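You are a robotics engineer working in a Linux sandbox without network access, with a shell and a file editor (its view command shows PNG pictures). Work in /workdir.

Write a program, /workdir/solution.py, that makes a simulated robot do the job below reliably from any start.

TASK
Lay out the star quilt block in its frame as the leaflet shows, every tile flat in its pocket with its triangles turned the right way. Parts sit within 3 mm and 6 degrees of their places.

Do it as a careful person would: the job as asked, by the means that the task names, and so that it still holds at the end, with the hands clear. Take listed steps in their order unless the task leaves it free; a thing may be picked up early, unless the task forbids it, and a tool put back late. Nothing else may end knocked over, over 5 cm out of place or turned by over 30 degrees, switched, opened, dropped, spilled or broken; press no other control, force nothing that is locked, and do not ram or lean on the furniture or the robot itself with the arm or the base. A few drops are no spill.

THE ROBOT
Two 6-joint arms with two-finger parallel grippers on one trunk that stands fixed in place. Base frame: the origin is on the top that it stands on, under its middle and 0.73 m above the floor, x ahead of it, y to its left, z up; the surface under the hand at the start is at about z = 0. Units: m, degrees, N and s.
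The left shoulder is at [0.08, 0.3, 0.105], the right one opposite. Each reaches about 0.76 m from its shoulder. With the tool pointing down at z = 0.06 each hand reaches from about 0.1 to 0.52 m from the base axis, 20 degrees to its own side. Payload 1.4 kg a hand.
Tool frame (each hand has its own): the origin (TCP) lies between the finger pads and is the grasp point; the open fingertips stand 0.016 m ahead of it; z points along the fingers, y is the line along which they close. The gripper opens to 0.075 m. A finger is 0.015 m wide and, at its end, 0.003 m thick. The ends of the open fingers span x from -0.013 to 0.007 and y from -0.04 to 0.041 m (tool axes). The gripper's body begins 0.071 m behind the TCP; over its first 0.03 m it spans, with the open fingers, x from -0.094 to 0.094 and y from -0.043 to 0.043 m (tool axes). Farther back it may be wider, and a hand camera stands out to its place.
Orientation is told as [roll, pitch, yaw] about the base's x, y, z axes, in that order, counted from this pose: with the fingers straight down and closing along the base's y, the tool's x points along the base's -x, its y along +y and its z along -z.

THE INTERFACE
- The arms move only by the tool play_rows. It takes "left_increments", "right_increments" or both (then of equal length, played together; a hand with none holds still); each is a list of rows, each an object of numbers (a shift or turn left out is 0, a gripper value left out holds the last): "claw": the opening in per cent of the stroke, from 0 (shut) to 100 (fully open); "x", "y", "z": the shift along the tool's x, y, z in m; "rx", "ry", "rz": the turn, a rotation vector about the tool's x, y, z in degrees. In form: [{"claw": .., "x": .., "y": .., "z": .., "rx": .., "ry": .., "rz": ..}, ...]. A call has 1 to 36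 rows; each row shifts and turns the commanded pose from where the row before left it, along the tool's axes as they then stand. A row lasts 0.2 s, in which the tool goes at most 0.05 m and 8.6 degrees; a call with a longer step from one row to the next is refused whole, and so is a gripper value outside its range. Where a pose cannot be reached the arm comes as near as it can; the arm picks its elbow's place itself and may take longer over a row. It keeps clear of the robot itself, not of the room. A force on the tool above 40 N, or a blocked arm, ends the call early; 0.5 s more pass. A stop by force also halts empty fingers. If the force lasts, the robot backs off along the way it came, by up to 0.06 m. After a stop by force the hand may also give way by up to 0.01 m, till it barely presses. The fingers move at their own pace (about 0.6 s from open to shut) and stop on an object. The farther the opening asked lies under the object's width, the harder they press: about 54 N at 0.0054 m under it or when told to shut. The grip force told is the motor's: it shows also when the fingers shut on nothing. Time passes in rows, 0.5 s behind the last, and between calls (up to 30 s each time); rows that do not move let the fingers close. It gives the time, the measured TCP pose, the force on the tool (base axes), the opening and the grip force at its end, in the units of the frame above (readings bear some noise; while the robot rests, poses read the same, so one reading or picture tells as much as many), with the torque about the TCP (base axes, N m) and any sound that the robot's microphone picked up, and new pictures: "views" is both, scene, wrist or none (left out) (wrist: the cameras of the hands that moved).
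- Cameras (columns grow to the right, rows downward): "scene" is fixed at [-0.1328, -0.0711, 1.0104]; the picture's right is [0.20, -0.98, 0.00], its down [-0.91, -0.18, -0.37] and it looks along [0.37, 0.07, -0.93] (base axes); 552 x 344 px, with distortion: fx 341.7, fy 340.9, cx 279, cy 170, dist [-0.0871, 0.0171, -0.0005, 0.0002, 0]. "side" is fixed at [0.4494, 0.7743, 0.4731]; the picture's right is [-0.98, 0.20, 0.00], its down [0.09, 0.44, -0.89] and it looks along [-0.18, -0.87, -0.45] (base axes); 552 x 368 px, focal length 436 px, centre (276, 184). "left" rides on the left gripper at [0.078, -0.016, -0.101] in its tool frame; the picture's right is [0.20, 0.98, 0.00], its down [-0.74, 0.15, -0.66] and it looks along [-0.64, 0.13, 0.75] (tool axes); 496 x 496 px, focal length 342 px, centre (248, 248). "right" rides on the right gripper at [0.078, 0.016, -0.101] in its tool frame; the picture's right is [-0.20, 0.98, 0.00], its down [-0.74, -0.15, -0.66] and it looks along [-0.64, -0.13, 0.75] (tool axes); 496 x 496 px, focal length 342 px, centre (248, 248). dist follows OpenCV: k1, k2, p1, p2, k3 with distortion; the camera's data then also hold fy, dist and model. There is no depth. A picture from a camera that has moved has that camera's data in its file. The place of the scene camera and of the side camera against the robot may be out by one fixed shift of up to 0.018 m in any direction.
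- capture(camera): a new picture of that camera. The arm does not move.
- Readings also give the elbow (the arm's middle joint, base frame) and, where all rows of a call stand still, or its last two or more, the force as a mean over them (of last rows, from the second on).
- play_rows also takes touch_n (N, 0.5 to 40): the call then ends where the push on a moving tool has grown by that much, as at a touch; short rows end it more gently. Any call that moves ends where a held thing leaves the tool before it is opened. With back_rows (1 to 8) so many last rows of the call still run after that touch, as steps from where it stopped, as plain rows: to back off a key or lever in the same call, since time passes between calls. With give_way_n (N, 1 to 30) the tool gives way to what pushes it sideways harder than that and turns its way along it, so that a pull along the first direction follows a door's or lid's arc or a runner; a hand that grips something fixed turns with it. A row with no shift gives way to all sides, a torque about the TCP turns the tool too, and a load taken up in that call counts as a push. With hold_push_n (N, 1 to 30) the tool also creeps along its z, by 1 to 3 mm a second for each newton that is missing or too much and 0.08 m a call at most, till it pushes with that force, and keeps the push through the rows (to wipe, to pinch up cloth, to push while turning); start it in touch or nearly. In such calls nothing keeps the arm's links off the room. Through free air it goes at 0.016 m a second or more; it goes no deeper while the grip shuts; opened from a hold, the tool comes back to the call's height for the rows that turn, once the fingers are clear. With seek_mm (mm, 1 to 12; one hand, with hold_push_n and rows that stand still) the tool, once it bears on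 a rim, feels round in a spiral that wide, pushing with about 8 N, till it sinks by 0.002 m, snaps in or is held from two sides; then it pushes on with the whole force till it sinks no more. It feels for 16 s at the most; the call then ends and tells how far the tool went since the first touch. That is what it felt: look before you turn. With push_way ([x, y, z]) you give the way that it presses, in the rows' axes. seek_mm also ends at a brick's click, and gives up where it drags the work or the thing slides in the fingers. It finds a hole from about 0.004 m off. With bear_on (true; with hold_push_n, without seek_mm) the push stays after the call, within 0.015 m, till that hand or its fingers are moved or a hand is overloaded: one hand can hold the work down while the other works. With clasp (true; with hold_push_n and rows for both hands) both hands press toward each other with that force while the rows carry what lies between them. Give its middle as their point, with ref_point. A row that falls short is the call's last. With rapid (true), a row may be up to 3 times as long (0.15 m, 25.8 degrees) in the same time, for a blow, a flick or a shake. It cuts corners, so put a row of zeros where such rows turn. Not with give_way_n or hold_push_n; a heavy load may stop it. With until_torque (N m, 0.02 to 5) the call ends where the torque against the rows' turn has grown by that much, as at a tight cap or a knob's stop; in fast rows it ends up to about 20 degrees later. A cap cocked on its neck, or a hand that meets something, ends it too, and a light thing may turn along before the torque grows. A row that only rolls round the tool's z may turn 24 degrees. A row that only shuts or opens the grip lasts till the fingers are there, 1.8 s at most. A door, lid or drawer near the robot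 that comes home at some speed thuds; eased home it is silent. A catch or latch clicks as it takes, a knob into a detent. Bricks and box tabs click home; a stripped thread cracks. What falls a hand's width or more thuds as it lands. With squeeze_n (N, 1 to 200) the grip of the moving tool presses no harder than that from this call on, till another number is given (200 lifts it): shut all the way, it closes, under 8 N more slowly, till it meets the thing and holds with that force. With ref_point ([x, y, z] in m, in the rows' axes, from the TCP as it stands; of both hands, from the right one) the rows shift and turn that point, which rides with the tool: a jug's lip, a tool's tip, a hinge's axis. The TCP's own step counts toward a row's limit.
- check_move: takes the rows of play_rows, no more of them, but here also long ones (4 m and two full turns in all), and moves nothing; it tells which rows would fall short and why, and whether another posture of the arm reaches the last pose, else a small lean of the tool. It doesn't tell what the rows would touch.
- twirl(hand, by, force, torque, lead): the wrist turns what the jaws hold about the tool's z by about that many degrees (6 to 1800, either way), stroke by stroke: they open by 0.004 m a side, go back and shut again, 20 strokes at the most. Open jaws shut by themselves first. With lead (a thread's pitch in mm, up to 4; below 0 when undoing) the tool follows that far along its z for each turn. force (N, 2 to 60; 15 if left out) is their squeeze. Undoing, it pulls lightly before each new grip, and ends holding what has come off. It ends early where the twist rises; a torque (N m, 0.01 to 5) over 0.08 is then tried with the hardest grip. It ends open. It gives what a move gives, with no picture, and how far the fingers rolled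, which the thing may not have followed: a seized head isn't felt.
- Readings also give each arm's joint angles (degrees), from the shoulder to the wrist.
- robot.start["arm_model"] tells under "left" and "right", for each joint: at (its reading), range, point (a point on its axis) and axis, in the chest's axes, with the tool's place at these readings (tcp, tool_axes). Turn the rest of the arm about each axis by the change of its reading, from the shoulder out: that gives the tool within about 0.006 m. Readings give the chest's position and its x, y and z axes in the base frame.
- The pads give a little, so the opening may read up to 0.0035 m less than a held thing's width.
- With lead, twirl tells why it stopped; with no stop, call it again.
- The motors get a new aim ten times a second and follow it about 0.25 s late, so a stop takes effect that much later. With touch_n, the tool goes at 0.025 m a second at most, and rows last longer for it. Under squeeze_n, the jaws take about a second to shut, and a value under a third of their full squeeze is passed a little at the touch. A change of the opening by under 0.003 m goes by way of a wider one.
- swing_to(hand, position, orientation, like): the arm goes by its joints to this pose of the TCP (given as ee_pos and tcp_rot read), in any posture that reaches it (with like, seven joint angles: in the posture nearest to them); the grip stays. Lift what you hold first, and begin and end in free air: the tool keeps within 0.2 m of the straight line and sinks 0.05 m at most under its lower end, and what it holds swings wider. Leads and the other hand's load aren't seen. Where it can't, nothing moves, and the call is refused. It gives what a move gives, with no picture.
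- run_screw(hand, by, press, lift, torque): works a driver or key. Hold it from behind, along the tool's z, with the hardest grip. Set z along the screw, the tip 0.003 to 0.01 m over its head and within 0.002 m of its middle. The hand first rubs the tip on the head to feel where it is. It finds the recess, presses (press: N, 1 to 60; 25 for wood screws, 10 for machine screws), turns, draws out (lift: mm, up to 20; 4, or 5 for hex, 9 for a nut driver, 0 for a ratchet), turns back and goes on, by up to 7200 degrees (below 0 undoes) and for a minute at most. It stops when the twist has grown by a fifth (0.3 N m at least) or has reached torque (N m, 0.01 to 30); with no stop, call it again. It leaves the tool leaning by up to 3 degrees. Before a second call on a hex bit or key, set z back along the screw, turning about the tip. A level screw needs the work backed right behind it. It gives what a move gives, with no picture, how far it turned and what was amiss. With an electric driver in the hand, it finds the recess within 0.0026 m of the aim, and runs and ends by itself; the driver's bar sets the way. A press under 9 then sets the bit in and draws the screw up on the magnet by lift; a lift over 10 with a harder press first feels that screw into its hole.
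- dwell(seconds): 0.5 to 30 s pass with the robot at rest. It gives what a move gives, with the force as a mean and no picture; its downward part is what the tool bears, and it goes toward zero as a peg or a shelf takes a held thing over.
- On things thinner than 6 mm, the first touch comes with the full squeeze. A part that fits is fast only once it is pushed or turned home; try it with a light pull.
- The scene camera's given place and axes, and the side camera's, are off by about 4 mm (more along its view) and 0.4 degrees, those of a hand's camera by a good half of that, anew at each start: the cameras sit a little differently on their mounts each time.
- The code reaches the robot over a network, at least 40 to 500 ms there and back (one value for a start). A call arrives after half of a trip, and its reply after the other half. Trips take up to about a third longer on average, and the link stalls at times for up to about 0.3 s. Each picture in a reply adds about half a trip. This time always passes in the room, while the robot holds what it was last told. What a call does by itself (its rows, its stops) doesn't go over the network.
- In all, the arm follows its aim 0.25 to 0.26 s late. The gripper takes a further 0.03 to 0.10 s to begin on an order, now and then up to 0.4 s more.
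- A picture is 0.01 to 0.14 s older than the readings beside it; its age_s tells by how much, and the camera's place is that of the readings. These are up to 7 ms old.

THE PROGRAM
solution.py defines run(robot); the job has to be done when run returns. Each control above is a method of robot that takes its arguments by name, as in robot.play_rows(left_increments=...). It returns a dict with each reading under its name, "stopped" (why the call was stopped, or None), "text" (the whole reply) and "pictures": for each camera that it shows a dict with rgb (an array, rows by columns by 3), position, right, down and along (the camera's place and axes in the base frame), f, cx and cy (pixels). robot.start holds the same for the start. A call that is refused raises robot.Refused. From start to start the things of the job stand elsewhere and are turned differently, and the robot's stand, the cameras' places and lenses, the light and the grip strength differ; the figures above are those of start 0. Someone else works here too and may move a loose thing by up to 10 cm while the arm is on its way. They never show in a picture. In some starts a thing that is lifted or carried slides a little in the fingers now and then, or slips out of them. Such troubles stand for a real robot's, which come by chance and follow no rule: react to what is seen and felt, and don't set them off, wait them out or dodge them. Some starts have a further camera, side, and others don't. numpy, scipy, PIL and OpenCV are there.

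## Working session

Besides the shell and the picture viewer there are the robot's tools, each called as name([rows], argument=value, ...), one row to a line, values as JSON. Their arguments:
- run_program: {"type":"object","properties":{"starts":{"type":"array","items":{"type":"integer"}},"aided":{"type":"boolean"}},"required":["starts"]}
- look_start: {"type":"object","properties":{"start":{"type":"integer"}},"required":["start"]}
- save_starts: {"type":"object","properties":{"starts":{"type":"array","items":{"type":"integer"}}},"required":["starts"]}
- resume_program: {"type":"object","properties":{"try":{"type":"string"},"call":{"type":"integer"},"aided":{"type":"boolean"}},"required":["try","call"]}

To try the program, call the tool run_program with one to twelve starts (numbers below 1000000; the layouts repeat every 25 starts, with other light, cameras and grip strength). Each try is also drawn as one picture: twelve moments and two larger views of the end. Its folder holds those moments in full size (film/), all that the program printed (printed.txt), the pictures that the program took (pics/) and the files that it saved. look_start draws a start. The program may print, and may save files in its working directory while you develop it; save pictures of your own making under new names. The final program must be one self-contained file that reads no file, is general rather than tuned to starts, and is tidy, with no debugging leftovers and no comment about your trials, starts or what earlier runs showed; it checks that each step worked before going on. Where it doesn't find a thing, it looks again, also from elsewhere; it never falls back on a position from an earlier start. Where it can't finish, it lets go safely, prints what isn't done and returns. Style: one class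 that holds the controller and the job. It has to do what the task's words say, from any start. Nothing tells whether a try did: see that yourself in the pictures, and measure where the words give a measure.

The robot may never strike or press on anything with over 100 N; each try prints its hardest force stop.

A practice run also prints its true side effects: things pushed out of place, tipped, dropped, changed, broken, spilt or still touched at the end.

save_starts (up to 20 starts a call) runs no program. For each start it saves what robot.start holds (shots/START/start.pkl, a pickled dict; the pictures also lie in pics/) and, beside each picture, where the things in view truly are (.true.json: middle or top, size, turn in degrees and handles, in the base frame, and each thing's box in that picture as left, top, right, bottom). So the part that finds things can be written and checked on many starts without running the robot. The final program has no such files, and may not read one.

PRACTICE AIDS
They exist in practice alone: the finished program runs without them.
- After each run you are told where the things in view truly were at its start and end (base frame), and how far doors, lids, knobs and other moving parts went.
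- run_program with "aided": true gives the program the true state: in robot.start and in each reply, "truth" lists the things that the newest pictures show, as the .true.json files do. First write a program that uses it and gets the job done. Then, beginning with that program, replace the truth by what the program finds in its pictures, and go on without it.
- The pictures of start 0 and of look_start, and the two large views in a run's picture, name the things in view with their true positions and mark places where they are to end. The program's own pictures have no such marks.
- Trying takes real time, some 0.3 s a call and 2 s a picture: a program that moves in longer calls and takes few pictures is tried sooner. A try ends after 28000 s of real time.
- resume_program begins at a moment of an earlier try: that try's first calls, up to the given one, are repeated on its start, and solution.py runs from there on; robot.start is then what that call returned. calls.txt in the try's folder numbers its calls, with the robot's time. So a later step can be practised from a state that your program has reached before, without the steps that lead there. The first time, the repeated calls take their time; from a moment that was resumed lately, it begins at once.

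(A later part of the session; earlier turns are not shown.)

run_program(starts=[50,51,52,53,54,55,56,57,58,59,60,61], aided=true)

```text
start 50: the program ran to its end; ended at 60 s after 37 calls; force stops 0; side effects: star blue2 is still touched; picture: runs/016_start50/film.png
truly, at the start (base frame, m): blue pinwheel tile middle [0.146, -0.163, 0.016], turned -140.0 degrees; blue pinwheel tile middle [0.302, -0.242, 0.021], turned -180.0 degrees; blue pinwheel tile middle [0.291, -0.377, 0.01], turned -32.0 degrees; blue pinwheel tile middle [0.364, 0.166, 0.021], turned 164.0 degrees; gold point tile middle [0.222, 0.242, 0.021], turned 0.0 degrees; gold point tile middle [0.382, -0.242, 0.021], turned 4.0 degrees; gold point tile middle [0.234, 0.152, 0.021], turned -99.0 degrees; gold point tile middle [0.302, -0.168, 0.021], turned 2.0 degrees; gold point tile middle [0.148, -0.294, 0.016], turned 125.0 degrees; gold point tile middle [0.222, -0.242, 0.021], turned -176.0 degrees; gold point tile middle [0.346, 0.326, 0.021], turned -77.0 degrees; gold point tile middle [0.297, 0.15, 0.021], turned -90.0 degrees; green square tile middle [0.477, 0.246, 0.01], turned 3.0 degrees; green square tile middle [0.382, -0.168, 0.021], turned 177.0 degrees; green square tile middle [0.302, 0.242, 0.021], turned -178.0 degrees; green square tile middle [0.222, 0.316, 0.021], turned -177.0 degrees
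truly, at the end (base frame, m): blue pinwheel tile middle [0.146, -0.163, 0.016], turned -140.0 degrees; blue pinwheel tile middle [0.302, -0.242, 0.021], turned -180.0 degrees; blue pinwheel tile middle [0.331, -0.027, 0.074], turned 0.0 degrees; blue pinwheel tile middle [0.364, 0.166, 0.021], turned 164.0 degrees; gold point tile middle [0.222, 0.242, 0.021], turned 0.0 degrees; gold point tile middle [0.382, -0.242, 0.021], turned 4.0 degrees; gold point tile middle [0.234, 0.152, 0.021], turned -99.0 degrees; gold point tile middle [0.302, -0.168, 0.021], turned 2.0 degrees; gold point tile middle [0.148, -0.294, 0.016], turned 125.0 degrees; gold point tile middle [0.222, -0.242, 0.021], turned -176.0 degrees; gold point tile middle [0.346, 0.326, 0.021], turned -77.0 degrees; gold point tile middle [0.297, 0.15, 0.021], turned -90.0 degrees; green square tile middle [0.477, 0.246, 0.01], turned 3.0 degrees; green square tile middle [0.382, -0.168, 0.021], turned 177.0 degrees; green square tile middle [0.302, 0.242, 0.021], turned -178.0 degrees; green square tile middle [0.222, 0.316, 0.021], turned -177.0 degrees
n.py", line 1487, in lay_out
    self.carry_out(move)
    ~~~~~~~~~~~~~~^^^^^^
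  File "solution.py", line 1564, in carry_out
    super().carry_out(m)
    ~~~~~~~~~~~~~~~~~^^^
  File "solution.py", line 1454, in carry_out
    if self.insert(move):
       ~~~~~~~~~~~^^^^^^
  File "solution.py", line 1579, in insert
    r = super().insert(m); say(' insert', r); return r
  File "solution.py", line 1384, in insert
    if self.crowding(goal(0)[None])[0] > 8 or not hover(0.027, level=0.002, height=0.005, tries=3):
                                                  ~~~~~^^^^^^^^^^^^^^^^^^^^^^^^^^^^^^^^^^^^^^^^^^^
TypeError: QuiltBlock.insert.<locals>.hover() got multiple values for argument 'height'

start 51: the program ran to its end; ended at 61 s after 39 calls; force stops 0; side effects: star blue2 is still touched; picture: runs/016_start51/film.png
truly, at the start (base frame, m): blue pinwheel tile middle [0.179, -0.36, 0.021], turned -175.0 degrees; blue pinwheel tile middle [0.259, -0.449, 0.021], turned -112.0 degrees; blue pinwheel tile middle [0.354, -0.534, 0.021], turned -146.0 degrees; blue pinwheel tile middle [0.381, 0.012, 0.021], turned -66.0 degrees; gold point tile middle [0.126, 0.048, 0.01], turned 132.0 degrees; gold point tile middle [0.382, -0.442, 0.021], turned 4.0 degrees; gold point tile middle [0.222, -0.032, 0.021], turned -93.0 degrees; gold point tile middle [0.302, -0.368, 0.021], turned 2.0 degrees; gold point tile middle [0.159, -0.566, 0.016], turned 93.0 degrees; gold point tile middle [0.16, -0.441, 0.018], turned -18.0 degrees; gold point tile middle [0.255, 0.139, 0.021], turned -41.0 degrees; gold point tile middle [0.302, -0.032, 0.021], turned -89.0 degrees; green square tile middle [0.392, 0.089, 0.021], turned -24.0 degrees; green square tile middle [0.382, -0.368, 0.021], turned 177.0 degrees; green square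 tile middle [0.302, 0.042, 0.021], turned -178.0 degrees; green square tile middle [0.163, 0.126, 0.019], turned 63.0 degrees
truly, at the end (base frame, m): blue pinwheel tile middle [0.179, -0.36, 0.021], turned -175.0 degrees; blue pinwheel tile middle [0.259, -0.449, 0.021], turned -112.0 degrees; blue pinwheel tile middle [0.276, -0.174, 0.066], turned 180.0 degrees; blue pinwheel tile middle [0.381, 0.012, 0.021], turned -66.0 degrees; gold point tile middle [0.126, 0.048, 0.01], turned 132.0 degrees; gold point tile middle [0.382, -0.442, 0.021], turned 4.0 degrees; gold point tile middle [0.222, -0.032, 0.021], turned -93.0 degrees; gold point tile middle [0.302, -0.368, 0.021], turned 2.0 degrees; gold point tile middle [0.159, -0.566, 0.016], turned 93.0 degrees; gold point tile middle [0.16, -0.441, 0.018], turned -18.0 degrees; gold point tile middle [0.255, 0.139, 0.021], turned -41.0 degrees; gold point tile middle [0.302, -0.032, 0.021], turned -89.0 degrees; green square tile middle [0.392, 0.089, 0.021], turned -24.0 degrees; green square tile middle [0.382, -0.368, 0.021], turned 177.0 degrees; green square tile middle [0.302, 0.042, 0.021], turned -178.0 degrees; green square tile middle [0.163, 0.126, 0.019], turned 63.0 degrees
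n.py", line 1487, in lay_out
    self.carry_out(move)
    ~~~~~~~~~~~~~~^^^^^^
  File "solution.py", line 1564, in carry_out
    super().carry_out(m)
    ~~~~~~~~~~~~~~~~~^^^
  File "solution.py", line 1454, in carry_out
    if self.insert(move):
       ~~~~~~~~~~~^^^^^^
  File "solution.py", line 1579, in insert
    r = super().insert(m); say(' insert', r); return r
  File "solution.py", line 1384, in insert
    if self.crowding(goal(0)[None])[0] > 8 or not hover(0.027, level=0.002, height=0.005, tries=3):
                                                  ~~~~~^^^^^^^^^^^^^^^^^^^^^^^^^^^^^^^^^^^^^^^^^^^
TypeError: QuiltBlock.insert.<locals>.hover() got multiple values for argument 'height'

start 52: the program ran to its end; ended at 62 s after 40 calls; force stops 0; side effects: star blue0 is still touched; picture: runs/016_start52/film.png
truly, at the start (base frame, m): blue pinwheel tile middle [0.222, -0.268, 0.021], turned -5.0 degrees; blue pinwheel tile middle [0.301, -0.365, 0.021], turned 4.0 degrees; blue pinwheel tile middle [0.246, -0.514, 0.01], turned 168.0 degrees; blue pinwheel tile middle [0.382, 0.068, 0.021], turned -91.0 degrees; gold point tile middle [0.222, 0.142, 0.021], turned 0.0 degrees; gold point tile middle [0.39, -0.416, 0.021], turned -98.0 degrees; gold point tile middle [0.141, 0.051, 0.01], turned 3.0 degrees; gold point tile middle [0.302, -0.268, 0.021], turned 2.0 degrees; gold point tile middle [0.181, -0.506, 0.01], turned -173.0 degrees; gold point tile middle [0.184, -0.413, 0.021], turned -155.0 degrees; gold point tile middle [0.316, 0.207, 0.021], turned -27.0 degrees; gold point tile middle [0.302, 0.068, 0.021], turned -89.0 degrees; green square tile middle [0.382, 0.142, 0.021], turned -91.0 degrees; green square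 tile middle [0.382, -0.268, 0.021], turned 177.0 degrees; green square tile middle [0.302, 0.142, 0.021], turned -178.0 degrees; green square tile middle [0.222, 0.216, 0.021], turned -177.0 degrees
truly, at the end (base frame, m): blue pinwheel tile middle [0.329, -0.075, 0.068], turned 90.0 degrees; blue pinwheel tile middle [0.301, -0.365, 0.021], turned 4.0 degrees; blue pinwheel tile middle [0.246, -0.514, 0.01], turned 168.0 degrees; blue pinwheel tile middle [0.382, 0.068, 0.021], turned -91.0 degrees; gold point tile middle [0.222, 0.142, 0.021], turned 0.0 degrees; gold point tile middle [0.39, -0.416, 0.021], turned -98.0 degrees; gold point tile middle [0.141, 0.051, 0.01], turned 3.0 degrees; gold point tile middle [0.302, -0.268, 0.021], turned 2.0 degrees; gold point tile middle [0.181, -0.506, 0.01], turned -173.0 degrees; gold point tile middle [0.184, -0.413, 0.021], turned -155.0 degrees; gold point tile middle [0.316, 0.207, 0.021], turned -26.0 degrees; gold point tile middle [0.302, 0.068, 0.021], turned -89.0 degrees; green square tile middle [0.382, 0.142, 0.021], turned -91.0 degrees; green square tile middle [0.382, -0.268, 0.021], turned 177.0 degrees; green square tile middle [0.302, 0.142, 0.021], turned -178.0 degrees; green square tile middle [0.222, 0.216, 0.021], turned -177.0 degrees
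n.py", line 1487, in lay_out
    self.carry_out(move)
    ~~~~~~~~~~~~~~^^^^^^
  File "solution.py", line 1564, in carry_out
    super().carry_out(m)
    ~~~~~~~~~~~~~~~~~^^^
  File "solution.py", line 1454, in carry_out
    if self.insert(move):
       ~~~~~~~~~~~^^^^^^
  File "solution.py", line 1579, in insert
    r = super().insert(m); say(' insert', r); return r
  File "solution.py", line 1384, in insert
    if self.crowding(goal(0)[None])[0] > 8 or not hover(0.027, level=0.002, height=0.005, tries=3):
                                                  ~~~~~^^^^^^^^^^^^^^^^^^^^^^^^^^^^^^^^^^^^^^^^^^^
TypeError: QuiltBlock.insert.<locals>.hover() got multiple values for argument 'height'

start 53: the program ran to its end; ended at 66 s after 44 calls; force stops 0; side effects: star blue0 is still touched; picture: runs/016_start53/film.png
truly, at the start (base frame, m): blue pinwheel tile middle [0.144, -0.09, 0.016], turned 127.0 degrees; blue pinwheel tile middle [0.288, -0.131, 0.021], turned -85.0 degrees; blue pinwheel tile middle [0.302, -0.216, 0.021], turned -2.0 degrees; blue pinwheel tile middle [0.39, 0.278, 0.021], turned 54.0 degrees; gold point tile middle [0.195, 0.337, 0.021], turned -144.0 degrees; gold point tile middle [0.372, -0.181, 0.021], turned 86.0 degrees; gold point tile middle [0.222, 0.268, 0.021], turned -93.0 degrees; gold point tile middle [0.302, -0.068, 0.021], turned 2.0 degrees; gold point tile middle [0.26, -0.308, 0.01], turned 55.0 degrees; gold point tile middle [0.149, -0.181, 0.016], turned 123.0 degrees; gold point tile middle [0.335, 0.422, 0.021], turned 101.0 degrees; gold point tile middle [0.302, 0.268, 0.021], turned -89.0 degrees; green square tile middle [0.458, 0.36, 0.01], turned -175.0 degrees; green square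 tile middle [0.382, -0.068, 0.021], turned 177.0 degrees; green square tile middle [0.302, 0.342, 0.021], turned -178.0 degrees; green square tile middle [0.234, 0.431, 0.021], turned 120.0 degrees
truly, at the end (base frame, m): blue pinwheel tile middle [0.276, 0.128, 0.068], turned 180.0 degrees; blue pinwheel tile middle [0.288, -0.131, 0.021], turned -85.0 degrees; blue pinwheel tile middle [0.302, -0.216, 0.021], turned -2.0 degrees; blue pinwheel tile middle [0.39, 0.278, 0.021], turned 54.0 degrees; gold point tile middle [0.195, 0.337, 0.021], turned -144.0 degrees; gold point tile middle [0.372, -0.181, 0.021], turned 86.0 degrees; gold point tile middle [0.222, 0.268, 0.021], turned -93.0 degrees; gold point tile middle [0.302, -0.068, 0.021], turned 2.0 degrees; gold point tile middle [0.26, -0.308, 0.01], turned 55.0 degrees; gold point tile middle [0.149, -0.181, 0.016], turned 123.0 degrees; gold point tile middle [0.335, 0.422, 0.021], turned 101.0 degrees; gold point tile middle [0.302, 0.268, 0.021], turned -89.0 degrees; green square tile middle [0.458, 0.36, 0.01], turned -175.0 degrees; green square tile middle [0.382, -0.068, 0.021], turned 177.0 degrees; green square tile middle [0.302, 0.342, 0.021], turned -178.0 degrees; green square tile middle [0.234, 0.431, 0.021], turned 120.0 degrees
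n.py", line 1487, in lay_out
    self.carry_out(move)
    ~~~~~~~~~~~~~~^^^^^^
  File "solution.py", line 1564, in carry_out
    super().carry_out(m)
    ~~~~~~~~~~~~~~~~~^^^
  File "solution.py", line 1454, in carry_out
    if self.insert(move):
       ~~~~~~~~~~~^^^^^^
  File "solution.py", line 1579, in insert
    r = super().insert(m); say(' insert', r); return r
  File "solution.py", line 1384, in insert
    if self.crowding(goal(0)[None])[0] > 8 or not hover(0.027, level=0.002, height=0.005, tries=3):
                                                  ~~~~~^^^^^^^^^^^^^^^^^^^^^^^^^^^^^^^^^^^^^^^^^^^
TypeError: QuiltBlock.insert.<locals>.hover() got multiple values for argument 'height'

start 54: the program ran to its end; ended at 76 s after 41 calls; force stops 0; side effects: star blue2 is still touched; picture: runs/016_start54/film.png
truly, at the start (base frame, m): blue pinwheel tile middle [0.222, -0.368, 0.021], turned -5.0 degrees; blue pinwheel tile middle [0.302, -0.442, 0.021], turned -180.0 degrees; blue pinwheel tile middle [0.363, -0.518, 0.021], turned -7.0 degrees; blue pinwheel tile middle [0.382, -0.032, 0.021], turned -91.0 degrees; gold point tile middle [0.222, 0.042, 0.021], turned 0.0 degrees; gold point tile middle [0.382, -0.442, 0.021], turned 4.0 degrees; gold point tile middle [0.132, 0.005, 0.01], turned -130.0 degrees; gold point tile middle [0.302, -0.368, 0.021], turned 2.0 degrees; gold point tile middle [0.199, -0.53, 0.021], turned -131.0 degrees; gold point tile middle [0.174, -0.437, 0.021], turned -93.0 degrees; gold point tile middle [0.302, 0.116, 0.021], turned 4.0 degrees; gold point tile middle [0.302, -0.032, 0.021], turned -89.0 degrees; green square tile middle [0.407, 0.087, 0.021], turned -137.0 degrees; green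 square tile middle [0.386, -0.356, 0.021], turned 24.0 degrees; green square tile middle [0.302, 0.042, 0.021], turned -178.0 degrees; green square tile middle [0.217, 0.131, 0.021], turned -53.0 degrees
truly, at the end (base frame, m): blue pinwheel tile middle [0.222, -0.368, 0.021], turned -5.0 degrees; blue pinwheel tile middle [0.302, -0.442, 0.021], turned -180.0 degrees; blue pinwheel tile middle [0.33, -0.175, 0.068], turned 89.0 degrees; blue pinwheel tile middle [0.382, -0.032, 0.021], turned -91.0 degrees; gold point tile middle [0.222, 0.042, 0.021], turned 0.0 degrees; gold point tile middle [0.382, -0.442, 0.021], turned 4.0 degrees; gold point tile middle [0.132, 0.005, 0.01], turned -130.0 degrees; gold point tile middle [0.302, -0.368, 0.021], turned 2.0 degrees; gold point tile middle [0.199, -0.53, 0.021], turned -132.0 degrees; gold point tile middle [0.174, -0.437, 0.021], turned -93.0 degrees; gold point tile middle [0.302, 0.116, 0.021], turned 4.0 degrees; gold point tile middle [0.302, -0.032, 0.021], turned -89.0 degrees; green square tile middle [0.407, 0.087, 0.021], turned -137.0 degrees; green square tile middle [0.386, -0.356, 0.021], turned 24.0 degrees; green square tile middle [0.302, 0.042, 0.021], turned -178.0 degrees; green square tile middle [0.217, 0.131, 0.021], turned -53.0 degrees
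n.py", line 1487, in lay_out
    self.carry_out(move)
    ~~~~~~~~~~~~~~^^^^^^
  File "solution.py", line 1564, in carry_out
    super().carry_out(m)
    ~~~~~~~~~~~~~~~~~^^^
  File "solution.py", line 1454, in carry_out
    if self.insert(move):
       ~~~~~~~~~~~^^^^^^
  File "solution.py", line 1579, in insert
    r = super().insert(m); say(' insert', r); return r
  File "solution.py", line 1384, in insert
    if self.crowding(goal(0)[None])[0] > 8 or not hover(0.027, level=0.002, height=0.005, tries=3):
                                                  ~~~~~^^^^^^^^^^^^^^^^^^^^^^^^^^^^^^^^^^^^^^^^^^^
TypeError: QuiltBlock.insert.<locals>.hover() got multiple values for argument 'height'

start 55: the program ran to its end; ended at 75 s after 40 calls; force stops 0; side effects: star blue2 is still touched; picture: runs/016_start55/film.png
truly, at the start (base frame, m): blue pinwheel tile middle [0.195, -0.36, 0.021], turned -115.0 degrees; blue pinwheel tile middle [0.302, -0.442, 0.021], turned -180.0 degrees; blue pinwheel tile middle [0.271, -0.531, 0.021], turned -168.0 degrees; blue pinwheel tile middle [0.382, -0.032, 0.021], turned -91.0 degrees; gold point tile middle [0.135, -0.007, 0.01], turned 59.0 degrees; gold point tile middle [0.369, -0.508, 0.021], turned -138.0 degrees; gold point tile middle [0.137, -0.098, 0.01], turned 111.0 degrees; gold point tile middle [0.302, -0.368, 0.021], turned 2.0 degrees; gold point tile middle [0.131, -0.54, 0.01], turned -116.0 degrees; gold point tile middle [0.2, -0.475, 0.021], turned 101.0 degrees; gold point tile middle [0.306, 0.128, 0.021], turned -162.0 degrees; gold point tile middle [0.302, -0.032, 0.021], turned -89.0 degrees; green square tile middle [0.394, 0.033, 0.021], turned 174.0 degrees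; green square tile middle [0.382, -0.368, 0.021], turned 177.0 degrees; green square tile middle [0.302, 0.042, 0.021], turned -178.0 degrees; green square tile middle [0.133, 0.069, 0.01], turned 35.0 degrees
truly, at the end (base frame, m): blue pinwheel tile middle [0.195, -0.36, 0.021], turned -115.0 degrees; blue pinwheel tile middle [0.302, -0.442, 0.021], turned -180.0 degrees; blue pinwheel tile middle [0.33, -0.173, 0.065], turned 90.0 degrees; blue pinwheel tile middle [0.382, -0.032, 0.021], turned -91.0 degrees; gold point tile middle [0.135, -0.007, 0.01], turned 59.0 degrees; gold point tile middle [0.369, -0.508, 0.021], turned -137.0 degrees; gold point tile middle [0.137, -0.098, 0.01], turned 111.0 degrees; gold point tile middle [0.302, -0.368, 0.021], turned 2.0 degrees; gold point tile middle [0.131, -0.54, 0.01], turned -116.0 degrees; gold point tile middle [0.2, -0.475, 0.021], turned 101.0 degrees; gold point tile middle [0.306, 0.128, 0.021], turned -162.0 degrees; gold point tile middle [0.302, -0.032, 0.021], turned -89.0 degrees; green square tile middle [0.394, 0.033, 0.021], turned 174.0 degrees; green square tile middle [0.382, -0.368, 0.021], turned 177.0 degrees; green square tile middle [0.302, 0.042, 0.021], turned -178.0 degrees; green square tile middle [0.133, 0.069, 0.01], turned 35.0 degrees
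n.py", line 1487, in lay_out
    self.carry_out(move)
    ~~~~~~~~~~~~~~^^^^^^
  File "solution.py", line 1564, in carry_out
    super().carry_out(m)
    ~~~~~~~~~~~~~~~~~^^^
  File "solution.py", line 1454, in carry_out
    if self.insert(move):
       ~~~~~~~~~~~^^^^^^
  File "solution.py", line 1579, in insert
    r = super().insert(m); say(' insert', r); return r
  File "solution.py", line 1384, in insert
    if self.crowding(goal(0)[None])[0] > 8 or not hover(0.027, level=0.002, height=0.005, tries=3):
                                                  ~~~~~^^^^^^^^^^^^^^^^^^^^^^^^^^^^^^^^^^^^^^^^^^^
TypeError: QuiltBlock.insert.<locals>.hover() got multiple values for argument 'height'

start 56: the program ran to its end; ended at 65 s after 41 calls; force stops 0; side effects: star blue2 is still touched; picture: runs/016_start56/film.png
truly, at the start (base frame, m): blue pinwheel tile middle [0.234, -0.311, 0.021], turned 36.0 degrees; blue pinwheel tile middle [0.302, -0.392, 0.021], turned -180.0 degrees; blue pinwheel tile middle [0.318, -0.565, 0.01], turned -11.0 degrees; blue pinwheel tile middle [0.382, 0.018, 0.021], turned -91.0 degrees; gold point tile middle [0.222, 0.092, 0.021], turned 0.0 degrees; gold point tile middle [0.469, -0.437, 0.01], turned -122.0 degrees; gold point tile middle [0.182, 0.014, 0.021], turned -118.0 degrees; gold point tile middle [0.302, -0.318, 0.021], turned 2.0 degrees; gold point tile middle [0.208, -0.51, 0.017], turned -168.0 degrees; gold point tile middle [0.222, -0.392, 0.021], turned -176.0 degrees; gold point tile middle [0.302, 0.166, 0.021], turned 4.0 degrees; gold point tile middle [0.291, 0.013, 0.021], turned 159.0 degrees; green square tile middle [0.446, 0.096, 0.017], turned 0.0 degrees; green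 square tile middle [0.382, -0.318, 0.021], turned 177.0 degrees; green square tile middle [0.352, 0.102, 0.021], turned -164.0 degrees; green square tile middle [0.189, 0.166, 0.021], turned -67.0 degrees
truly, at the end (base frame, m): blue pinwheel tile middle [0.234, -0.311, 0.021], turned 36.0 degrees; blue pinwheel tile middle [0.302, -0.392, 0.021], turned -180.0 degrees; blue pinwheel tile middle [0.326, -0.123, 0.065], turned 90.0 degrees; blue pinwheel tile middle [0.382, 0.018, 0.021], turned -91.0 degrees; gold point tile middle [0.222, 0.092, 0.021], turned 0.0 degrees; gold point tile middle [0.469, -0.437, 0.01], turned -122.0 degrees; gold point tile middle [0.182, 0.014, 0.021], turned -118.0 degrees; gold point tile middle [0.302, -0.318, 0.021], turned 2.0 degrees; gold point tile middle [0.208, -0.51, 0.017], turned -168.0 degrees; gold point tile middle [0.222, -0.392, 0.021], turned -176.0 degrees; gold point tile middle [0.302, 0.166, 0.021], turned 4.0 degrees; gold point tile middle [0.291, 0.013, 0.021], turned 159.0 degrees; green square tile middle [0.446, 0.096, 0.017], turned 0.0 degrees; green square tile middle [0.382, -0.318, 0.021], turned 177.0 degrees; green square tile middle [0.352, 0.102, 0.021], turned -164.0 degrees; green square tile middle [0.189, 0.166, 0.021], turned -67.0 degrees
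n.py", line 1487, in lay_out
    self.carry_out(move)
    ~~~~~~~~~~~~~~^^^^^^
  File "solution.py", line 1564, in carry_out
    super().carry_out(m)
    ~~~~~~~~~~~~~~~~~^^^
  File "solution.py", line 1454, in carry_out
    if self.insert(move):
       ~~~~~~~~~~~^^^^^^
  File "solution.py", line 1579, in insert
    r = super().insert(m); say(' insert', r); return r
  File "solution.py", line 1384, in insert
    if self.crowding(goal(0)[None])[0] > 8 or not hover(0.027, level=0.002, height=0.005, tries=3):
                                                  ~~~~~^^^^^^^^^^^^^^^^^^^^^^^^^^^^^^^^^^^^^^^^^^^
TypeError: QuiltBlock.insert.<locals>.hover() got multiple values for argument 'height'

start 57: the program ran to its end; ended at 123 s after 87 calls; force stops 0; side effects: star blue3 is still touched; picture: runs/016_start57/film.png
truly, at the start (base frame, m): blue pinwheel tile middle [0.226, -0.381, 0.021], turned -32.0 degrees; blue pinwheel tile middle [0.302, -0.442, 0.021], turned -180.0 degrees; blue pinwheel tile middle [0.329, -0.558, 0.017], turned -10.0 degrees; blue pinwheel tile middle [0.373, -0.037, 0.021], turned 131.0 degrees; gold point tile middle [0.134, 0.01, 0.01], turned -39.0 degrees; gold point tile middle [0.403, -0.459, 0.021], turned 39.0 degrees; gold point tile middle [0.222, -0.032, 0.021], turned -93.0 degrees; gold point tile middle [0.302, -0.368, 0.021], turned 2.0 degrees; gold point tile middle [0.177, -0.588, 0.01], turned 42.0 degrees; gold point tile middle [0.143, -0.443, 0.016], turned -53.0 degrees; gold point tile middle [0.302, 0.116, 0.021], turned 4.0 degrees; gold point tile middle [0.302, -0.032, 0.021], turned -89.0 degrees; green square tile middle [0.391, 0.056, 0.021], turned -154.0 degrees;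 green square tile middle [0.372, -0.356, 0.021], turned 53.0 degrees; green square tile middle [0.292, 0.028, 0.021], turned 177.0 degrees; green square tile middle [0.191, 0.085, 0.021], turned -45.0 degrees
truly, at the end (base frame, m): blue pinwheel tile middle [0.226, -0.381, 0.021], turned -32.0 degrees; blue pinwheel tile middle [0.302, -0.442, 0.021], turned -180.0 degrees; blue pinwheel tile middle [0.329, -0.558, 0.017], turned -10.0 degrees; blue pinwheel tile middle [0.279, -0.226, 0.11], turned -90.0 degrees; gold point tile middle [0.134, 0.01, 0.01], turned -39.0 degrees; gold point tile middle [0.403, -0.459, 0.021], turned 39.0 degrees; gold point tile middle [0.222, -0.032, 0.021], turned -93.0 degrees; gold point tile middle [0.302, -0.368, 0.021], turned 2.0 degrees; gold point tile middle [0.177, -0.588, 0.01], turned 42.0 degrees; gold point tile middle [0.143, -0.443, 0.016], turned -53.0 degrees; gold point tile middle [0.302, 0.116, 0.021], turned 4.0 degrees; gold point tile middle [0.302, -0.032, 0.021], turned -89.0 degrees; green square tile middle [0.391, 0.056, 0.021], turned -154.0 degrees; green square tile middle [0.372, -0.356, 0.021], turned 53.0 degrees; green square tile middle [0.301, 0.057, 0.021], turned 178.0 degrees; green square tile middle [0.191, 0.085, 0.021], turned -45.0 degrees
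n.py", line 1487, in lay_out
    self.carry_out(move)
    ~~~~~~~~~~~~~~^^^^^^
  File "solution.py", line 1564, in carry_out
    super().carry_out(m)
    ~~~~~~~~~~~~~~~~~^^^
  File "solution.py", line 1454, in carry_out
    if self.insert(move):
       ~~~~~~~~~~~^^^^^^
  File "solution.py", line 1579, in insert
    r = super().insert(m); say(' insert', r); return r
  File "solution.py", line 1384, in insert
    if self.crowding(goal(0)[None])[0] > 8 or not hover(0.027, level=0.002, height=0.005, tries=3):
                                                  ~~~~~^^^^^^^^^^^^^^^^^^^^^^^^^^^^^^^^^^^^^^^^^^^
TypeError: QuiltBlock.insert.<locals>.hover() got multiple values for argument 'height'

start 58: the program ran to its end; ended at 53 s after 41 calls; force stops 0; side effects: star blue1 is still touched; picture: runs/016_start58/film.png
truly, at the start (base frame, m): blue pinwheel tile middle [0.222, -0.068, 0.021], turned -5.0 degrees; blue pinwheel tile middle [0.319, -0.201, 0.021], turned 134.0 degrees; blue pinwheel tile middle [0.317, -0.299, 0.01], turned -50.0 degrees; blue pinwheel tile middle [0.382, 0.268, 0.021], turned -91.0 degrees; gold point tile middle [0.222, 0.342, 0.021], turned 0.0 degrees; gold point tile middle [0.457, -0.17, 0.016], turned 52.0 degrees; gold point tile middle [0.222, 0.268, 0.021], turned -93.0 degrees; gold point tile middle [0.302, -0.068, 0.021], turned 2.0 degrees; gold point tile middle [0.2, -0.269, 0.016], turned -112.0 degrees; gold point tile middle [0.222, -0.142, 0.021], turned -176.0 degrees; gold point tile middle [0.284, 0.438, 0.021], turned 169.0 degrees; gold point tile middle [0.302, 0.268, 0.021], turned -89.0 degrees; green square tile middle [0.396, 0.367, 0.021], turned -158.0 degrees; green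 square tile middle [0.382, -0.068, 0.021], turned 177.0 degrees; green square tile middle [0.302, 0.342, 0.021], turned -178.0 degrees; green square tile middle [0.193, 0.409, 0.021], turned -176.0 degrees
truly, at the end (base frame, m): blue pinwheel tile middle [0.222, -0.068, 0.021], turned -5.0 degrees; blue pinwheel tile middle [0.279, 0.07, 0.067], turned -91.0 degrees; blue pinwheel tile middle [0.317, -0.299, 0.01], turned -50.0 degrees; blue pinwheel tile middle [0.382, 0.268, 0.021], turned -91.0 degrees; gold point tile middle [0.222, 0.342, 0.021], turned 0.0 degrees; gold point tile middle [0.457, -0.17, 0.016], turned 52.0 degrees; gold point tile middle [0.222, 0.268, 0.021], turned -93.0 degrees; gold point tile middle [0.302, -0.068, 0.021], turned 2.0 degrees; gold point tile middle [0.2, -0.269, 0.016], turned -112.0 degrees; gold point tile middle [0.222, -0.142, 0.021], turned -176.0 degrees; gold point tile middle [0.284, 0.438, 0.021], turned 169.0 degrees; gold point tile middle [0.302, 0.268, 0.021], turned -89.0 degrees; green square tile middle [0.396, 0.367, 0.021], turned -158.0 degrees; green square tile middle [0.382, -0.068, 0.021], turned 177.0 degrees; green square tile middle [0.302, 0.342, 0.021], turned -178.0 degrees; green square tile middle [0.193, 0.409, 0.021], turned -176.0 degrees
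n.py", line 1487, in lay_out
    self.carry_out(move)
    ~~~~~~~~~~~~~~^^^^^^
  File "solution.py", line 1564, in carry_out
    super().carry_out(m)
    ~~~~~~~~~~~~~~~~~^^^
  File "solution.py", line 1454, in carry_out
    if self.insert(move):
       ~~~~~~~~~~~^^^^^^
  File "solution.py", line 1579, in insert
    r = super().insert(m); say(' insert', r); return r
  File "solution.py", line 1384, in insert
    if self.crowding(goal(0)[None])[0] > 8 or not hover(0.027, level=0.002, height=0.005, tries=3):
                                                  ~~~~~^^^^^^^^^^^^^^^^^^^^^^^^^^^^^^^^^^^^^^^^^^^
TypeError: QuiltBlock.insert.<locals>.hover() got multiple values for argument 'height'

start 59: the program ran to its end; ended at 60 s after 43 calls; force stops 0; side effects: star blue0 is still touched; picture: runs/016_start59/film.png
truly, at the start (base frame, m): blue pinwheel tile middle [0.222, -0.268, 0.021], turned -5.0 degrees; blue pinwheel tile middle [0.302, -0.342, 0.021], turned -180.0 degrees; blue pinwheel tile middle [0.337, -0.464, 0.017], turned -144.0 degrees; blue pinwheel tile middle [0.382, 0.068, 0.021], turned -91.0 degrees; gold point tile middle [0.188, 0.137, 0.021], turned 144.0 degrees; gold point tile middle [0.444, -0.379, 0.018], turned -43.0 degrees; gold point tile middle [0.222, 0.068, 0.021], turned -93.0 degrees; gold point tile middle [0.302, -0.268, 0.021], turned 2.0 degrees; gold point tile middle [0.255, -0.502, 0.01], turned 159.0 degrees; gold point tile middle [0.202, -0.384, 0.021], turned 154.0 degrees; gold point tile middle [0.322, 0.238, 0.021], turned -73.0 degrees; gold point tile middle [0.284, 0.069, 0.021], turned 83.0 degrees; green square tile middle [0.444, 0.154, 0.018], turned -22.0 degrees;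 green square tile middle [0.382, -0.268, 0.021], turned 177.0 degrees; green square tile middle [0.317, 0.154, 0.021], turned 155.0 degrees; green square tile middle [0.222, 0.216, 0.021], turned -177.0 degrees
truly, at the end (base frame, m): blue pinwheel tile middle [0.328, -0.128, 0.066], turned 0.0 degrees; blue pinwheel tile middle [0.302, -0.342, 0.021], turned -180.0 degrees; blue pinwheel tile middle [0.337, -0.464, 0.017], turned -144.0 degrees; blue pinwheel tile middle [0.382, 0.068, 0.021], turned -91.0 degrees; gold point tile middle [0.188, 0.137, 0.021], turned 144.0 degrees; gold point tile middle [0.444, -0.379, 0.018], turned -43.0 degrees; gold point tile middle [0.222, 0.068, 0.021], turned -93.0 degrees; gold point tile middle [0.302, -0.268, 0.021], turned 2.0 degrees; gold point tile middle [0.255, -0.502, 0.01], turned 159.0 degrees; gold point tile middle [0.202, -0.384, 0.021], turned 154.0 degrees; gold point tile middle [0.322, 0.238, 0.021], turned -73.0 degrees; gold point tile middle [0.284, 0.069, 0.021], turned 83.0 degrees; green square tile middle [0.444, 0.154, 0.018], turned -22.0 degrees; green square tile middle [0.382, -0.268, 0.021], turned 177.0 degrees; green square tile middle [0.317, 0.154, 0.021], turned 155.0 degrees; green square tile middle [0.222, 0.216, 0.021], turned -177.0 degrees
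n.py", line 1487, in lay_out
    self.carry_out(move)
    ~~~~~~~~~~~~~~^^^^^^
  File "solution.py", line 1564, in carry_out
    super().carry_out(m)
    ~~~~~~~~~~~~~~~~~^^^
  File "solution.py", line 1454, in carry_out
    if self.insert(move):
       ~~~~~~~~~~~^^^^^^
  File "solution.py", line 1579, in insert
    r = super().insert(m); say(' insert', r); return r
  File "solution.py", line 1384, in insert
    if self.crowding(goal(0)[None])[0] > 8 or not hover(0.027, level=0.002, height=0.005, tries=3):
                                                  ~~~~~^^^^^^^^^^^^^^^^^^^^^^^^^^^^^^^^^^^^^^^^^^^
TypeError: QuiltBlock.insert.<locals>.hover() got multiple values for argument 'height'

start 60: the program ran to its end; ended at 72 s after 46 calls; force stops 0; side effects: star blue2 is still touched; picture: runs/016_start60/film.png
truly, at the start (base frame, m): blue pinwheel tile middle [0.222, -0.268, 0.021], turned -5.0 degrees; blue pinwheel tile middle [0.326, -0.363, 0.021], turned -109.0 degrees; blue pinwheel tile middle [0.346, -0.454, 0.019], turned -35.0 degrees; blue pinwheel tile middle [0.382, 0.068, 0.021], turned -91.0 degrees; gold point tile middle [0.149, 0.098, 0.015], turned 96.0 degrees; gold point tile middle [0.403, -0.355, 0.021], turned 120.0 degrees; gold point tile middle [0.128, 0.012, 0.01], turned 29.0 degrees; gold point tile middle [0.293, -0.282, 0.021], turned 133.0 degrees; gold point tile middle [0.222, -0.465, 0.016], turned 87.0 degrees; gold point tile middle [0.223, -0.385, 0.021], turned -176.0 degrees; gold point tile middle [0.288, 0.219, 0.021], turned 56.0 degrees; gold point tile middle [0.247, 0.074, 0.021], turned -173.0 degrees; green square tile middle [0.382, 0.142, 0.021], turned -91.0 degrees;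 green square tile middle [0.382, -0.268, 0.021], turned 177.0 degrees; green square tile middle [0.302, 0.142, 0.021], turned -178.0 degrees; green square tile middle [0.212, 0.174, 0.021], turned -10.0 degrees
truly, at the end (base frame, m): blue pinwheel tile middle [0.222, -0.268, 0.021], turned -5.0 degrees; blue pinwheel tile middle [0.326, -0.363, 0.021], turned -109.0 degrees; blue pinwheel tile middle [0.325, -0.071, 0.07], turned 90.0 degrees; blue pinwheel tile middle [0.382, 0.068, 0.021], turned -91.0 degrees; gold point tile middle [0.149, 0.098, 0.015], turned 96.0 degrees; gold point tile middle [0.403, -0.355, 0.021], turned 120.0 degrees; gold point tile middle [0.128, 0.012, 0.01], turned 29.0 degrees; gold point tile middle [0.293, -0.282, 0.021], turned 133.0 degrees; gold point tile middle [0.222, -0.465, 0.016], turned 87.0 degrees; gold point tile middle [0.223, -0.385, 0.021], turned -176.0 degrees; gold point tile middle [0.288, 0.219, 0.021], turned 56.0 degrees; gold point tile middle [0.247, 0.074, 0.021], turned -173.0 degrees; green square tile middle [0.382, 0.142, 0.021], turned -91.0 degrees; green square tile middle [0.382, -0.268, 0.021], turned 177.0 degrees; green square tile middle [0.302, 0.142, 0.021], turned -178.0 degrees; green square tile middle [0.212, 0.174, 0.021], turned -10.0 degrees
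n.py", line 1487, in lay_out
    self.carry_out(move)
    ~~~~~~~~~~~~~~^^^^^^
  File "solution.py", line 1564, in carry_out
    super().carry_out(m)
    ~~~~~~~~~~~~~~~~~^^^
  File "solution.py", line 1454, in carry_out
    if self.insert(move):
       ~~~~~~~~~~~^^^^^^
  File "solution.py", line 1579, in insert
    r = super().insert(m); say(' insert', r); return r
  File "solution.py", line 1384, in insert
    if self.crowding(goal(0)[None])[0] > 8 or not hover(0.027, level=0.002, height=0.005, tries=3):
                                                  ~~~~~^^^^^^^^^^^^^^^^^^^^^^^^^^^^^^^^^^^^^^^^^^^
TypeError: QuiltBlock.insert.<locals>.hover() got multiple values for argument 'height'

start 61: the program ran to its end; ended at 141 s after 79 calls; force stops 0; side effects: star blue2 is still touched; picture: runs/016_start61/film.png
truly, at the start (base frame, m): blue pinwheel tile middle [0.222, -0.268, 0.021], turned -5.0 degrees; blue pinwheel tile middle [0.302, -0.342, 0.021], turned -180.0 degrees; blue pinwheel tile middle [0.279, -0.421, 0.021], turned -28.0 degrees; blue pinwheel tile middle [0.382, 0.068, 0.021], turned -91.0 degrees; gold point tile middle [0.123, 0.145, 0.01], turned -74.0 degrees; gold point tile middle [0.398, -0.384, 0.021], turned 65.0 degrees; gold point tile middle [0.136, 0.015, 0.01], turned 149.0 degrees; gold point tile middle [0.302, -0.268, 0.021], turned 2.0 degrees; gold point tile middle [0.25, -0.494, 0.01], turned 78.0 degrees; gold point tile middle [0.211, -0.331, 0.021], turned -11.0 degrees; gold point tile middle [0.302, 0.216, 0.021], turned 4.0 degrees; gold point tile middle [0.302, 0.068, 0.021], turned -89.0 degrees; green square tile middle [0.365, 0.155, 0.021], turned -92.0 degrees; green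 square tile middle [0.367, -0.281, 0.021], turned 175.0 degrees; green square tile middle [0.271, 0.14, 0.021], turned 4.0 degrees; green square tile middle [0.225, 0.237, 0.021], turned 124.0 degrees
truly, at the end (base frame, m): blue pinwheel tile middle [0.222, -0.268, 0.021], turned -5.0 degrees; blue pinwheel tile middle [0.317, -0.341, 0.021], turned 1.0 degrees; blue pinwheel tile middle [0.326, -0.126, 0.109], turned 0.0 degrees; blue pinwheel tile middle [0.382, 0.068, 0.021], turned -91.0 degrees; gold point tile middle [0.123, 0.145, 0.01], turned -74.0 degrees; gold point tile middle [0.398, -0.384, 0.021], turned 65.0 degrees; gold point tile middle [0.136, 0.015, 0.01], turned 149.0 degrees; gold point tile middle [0.302, -0.268, 0.021], turned 2.0 degrees; gold point tile middle [0.25, -0.494, 0.01], turned 78.0 degrees; gold point tile middle [0.211, -0.331, 0.021], turned -10.0 degrees; gold point tile middle [0.302, 0.216, 0.021], turned 4.0 degrees; gold point tile middle [0.273, 0.078, 0.021], turned -93.0 degrees; green square tile middle [0.365, 0.155, 0.021], turned -92.0 degrees; green square tile middle [0.367, -0.281, 0.021], turned 175.0 degrees; green square tile middle [0.271, 0.14, 0.021], turned 4.0 degrees; green square tile middle [0.225, 0.237, 0.021], turned 124.0 degrees
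n.py", line 1487, in lay_out
    self.carry_out(move)
    ~~~~~~~~~~~~~~^^^^^^
  File "solution.py", line 1564, in carry_out
    super().carry_out(m)
    ~~~~~~~~~~~~~~~~~^^^
  File "solution.py", line 1454, in carry_out
    if self.insert(move):
       ~~~~~~~~~~~^^^^^^
  File "solution.py", line 1579, in insert
    r = super().insert(m); say(' insert', r); return r
  File "solution.py", line 1384, in insert
    if self.crowding(goal(0)[None])[0] > 8 or not hover(0.027, level=0.002, height=0.005, tries=3):
                                                  ~~~~~^^^^^^^^^^^^^^^^^^^^^^^^^^^^^^^^^^^^^^^^^^^
TypeError: QuiltBlock.insert.<locals>.hover() got multiple values for argument 'height'
```

```bash
cd /workdir && ls && wc -l src/*.py
```

```text
__pycache__
dev
pics
runs
shots
solution.py
src
src_v1
start0
view
  191 src/1head.py
  227 src/2arm.py
  326 src/3see.py
  286 src/4world.py
  176 src/5plan.py
  307 src/6job.py
 1513 total
```

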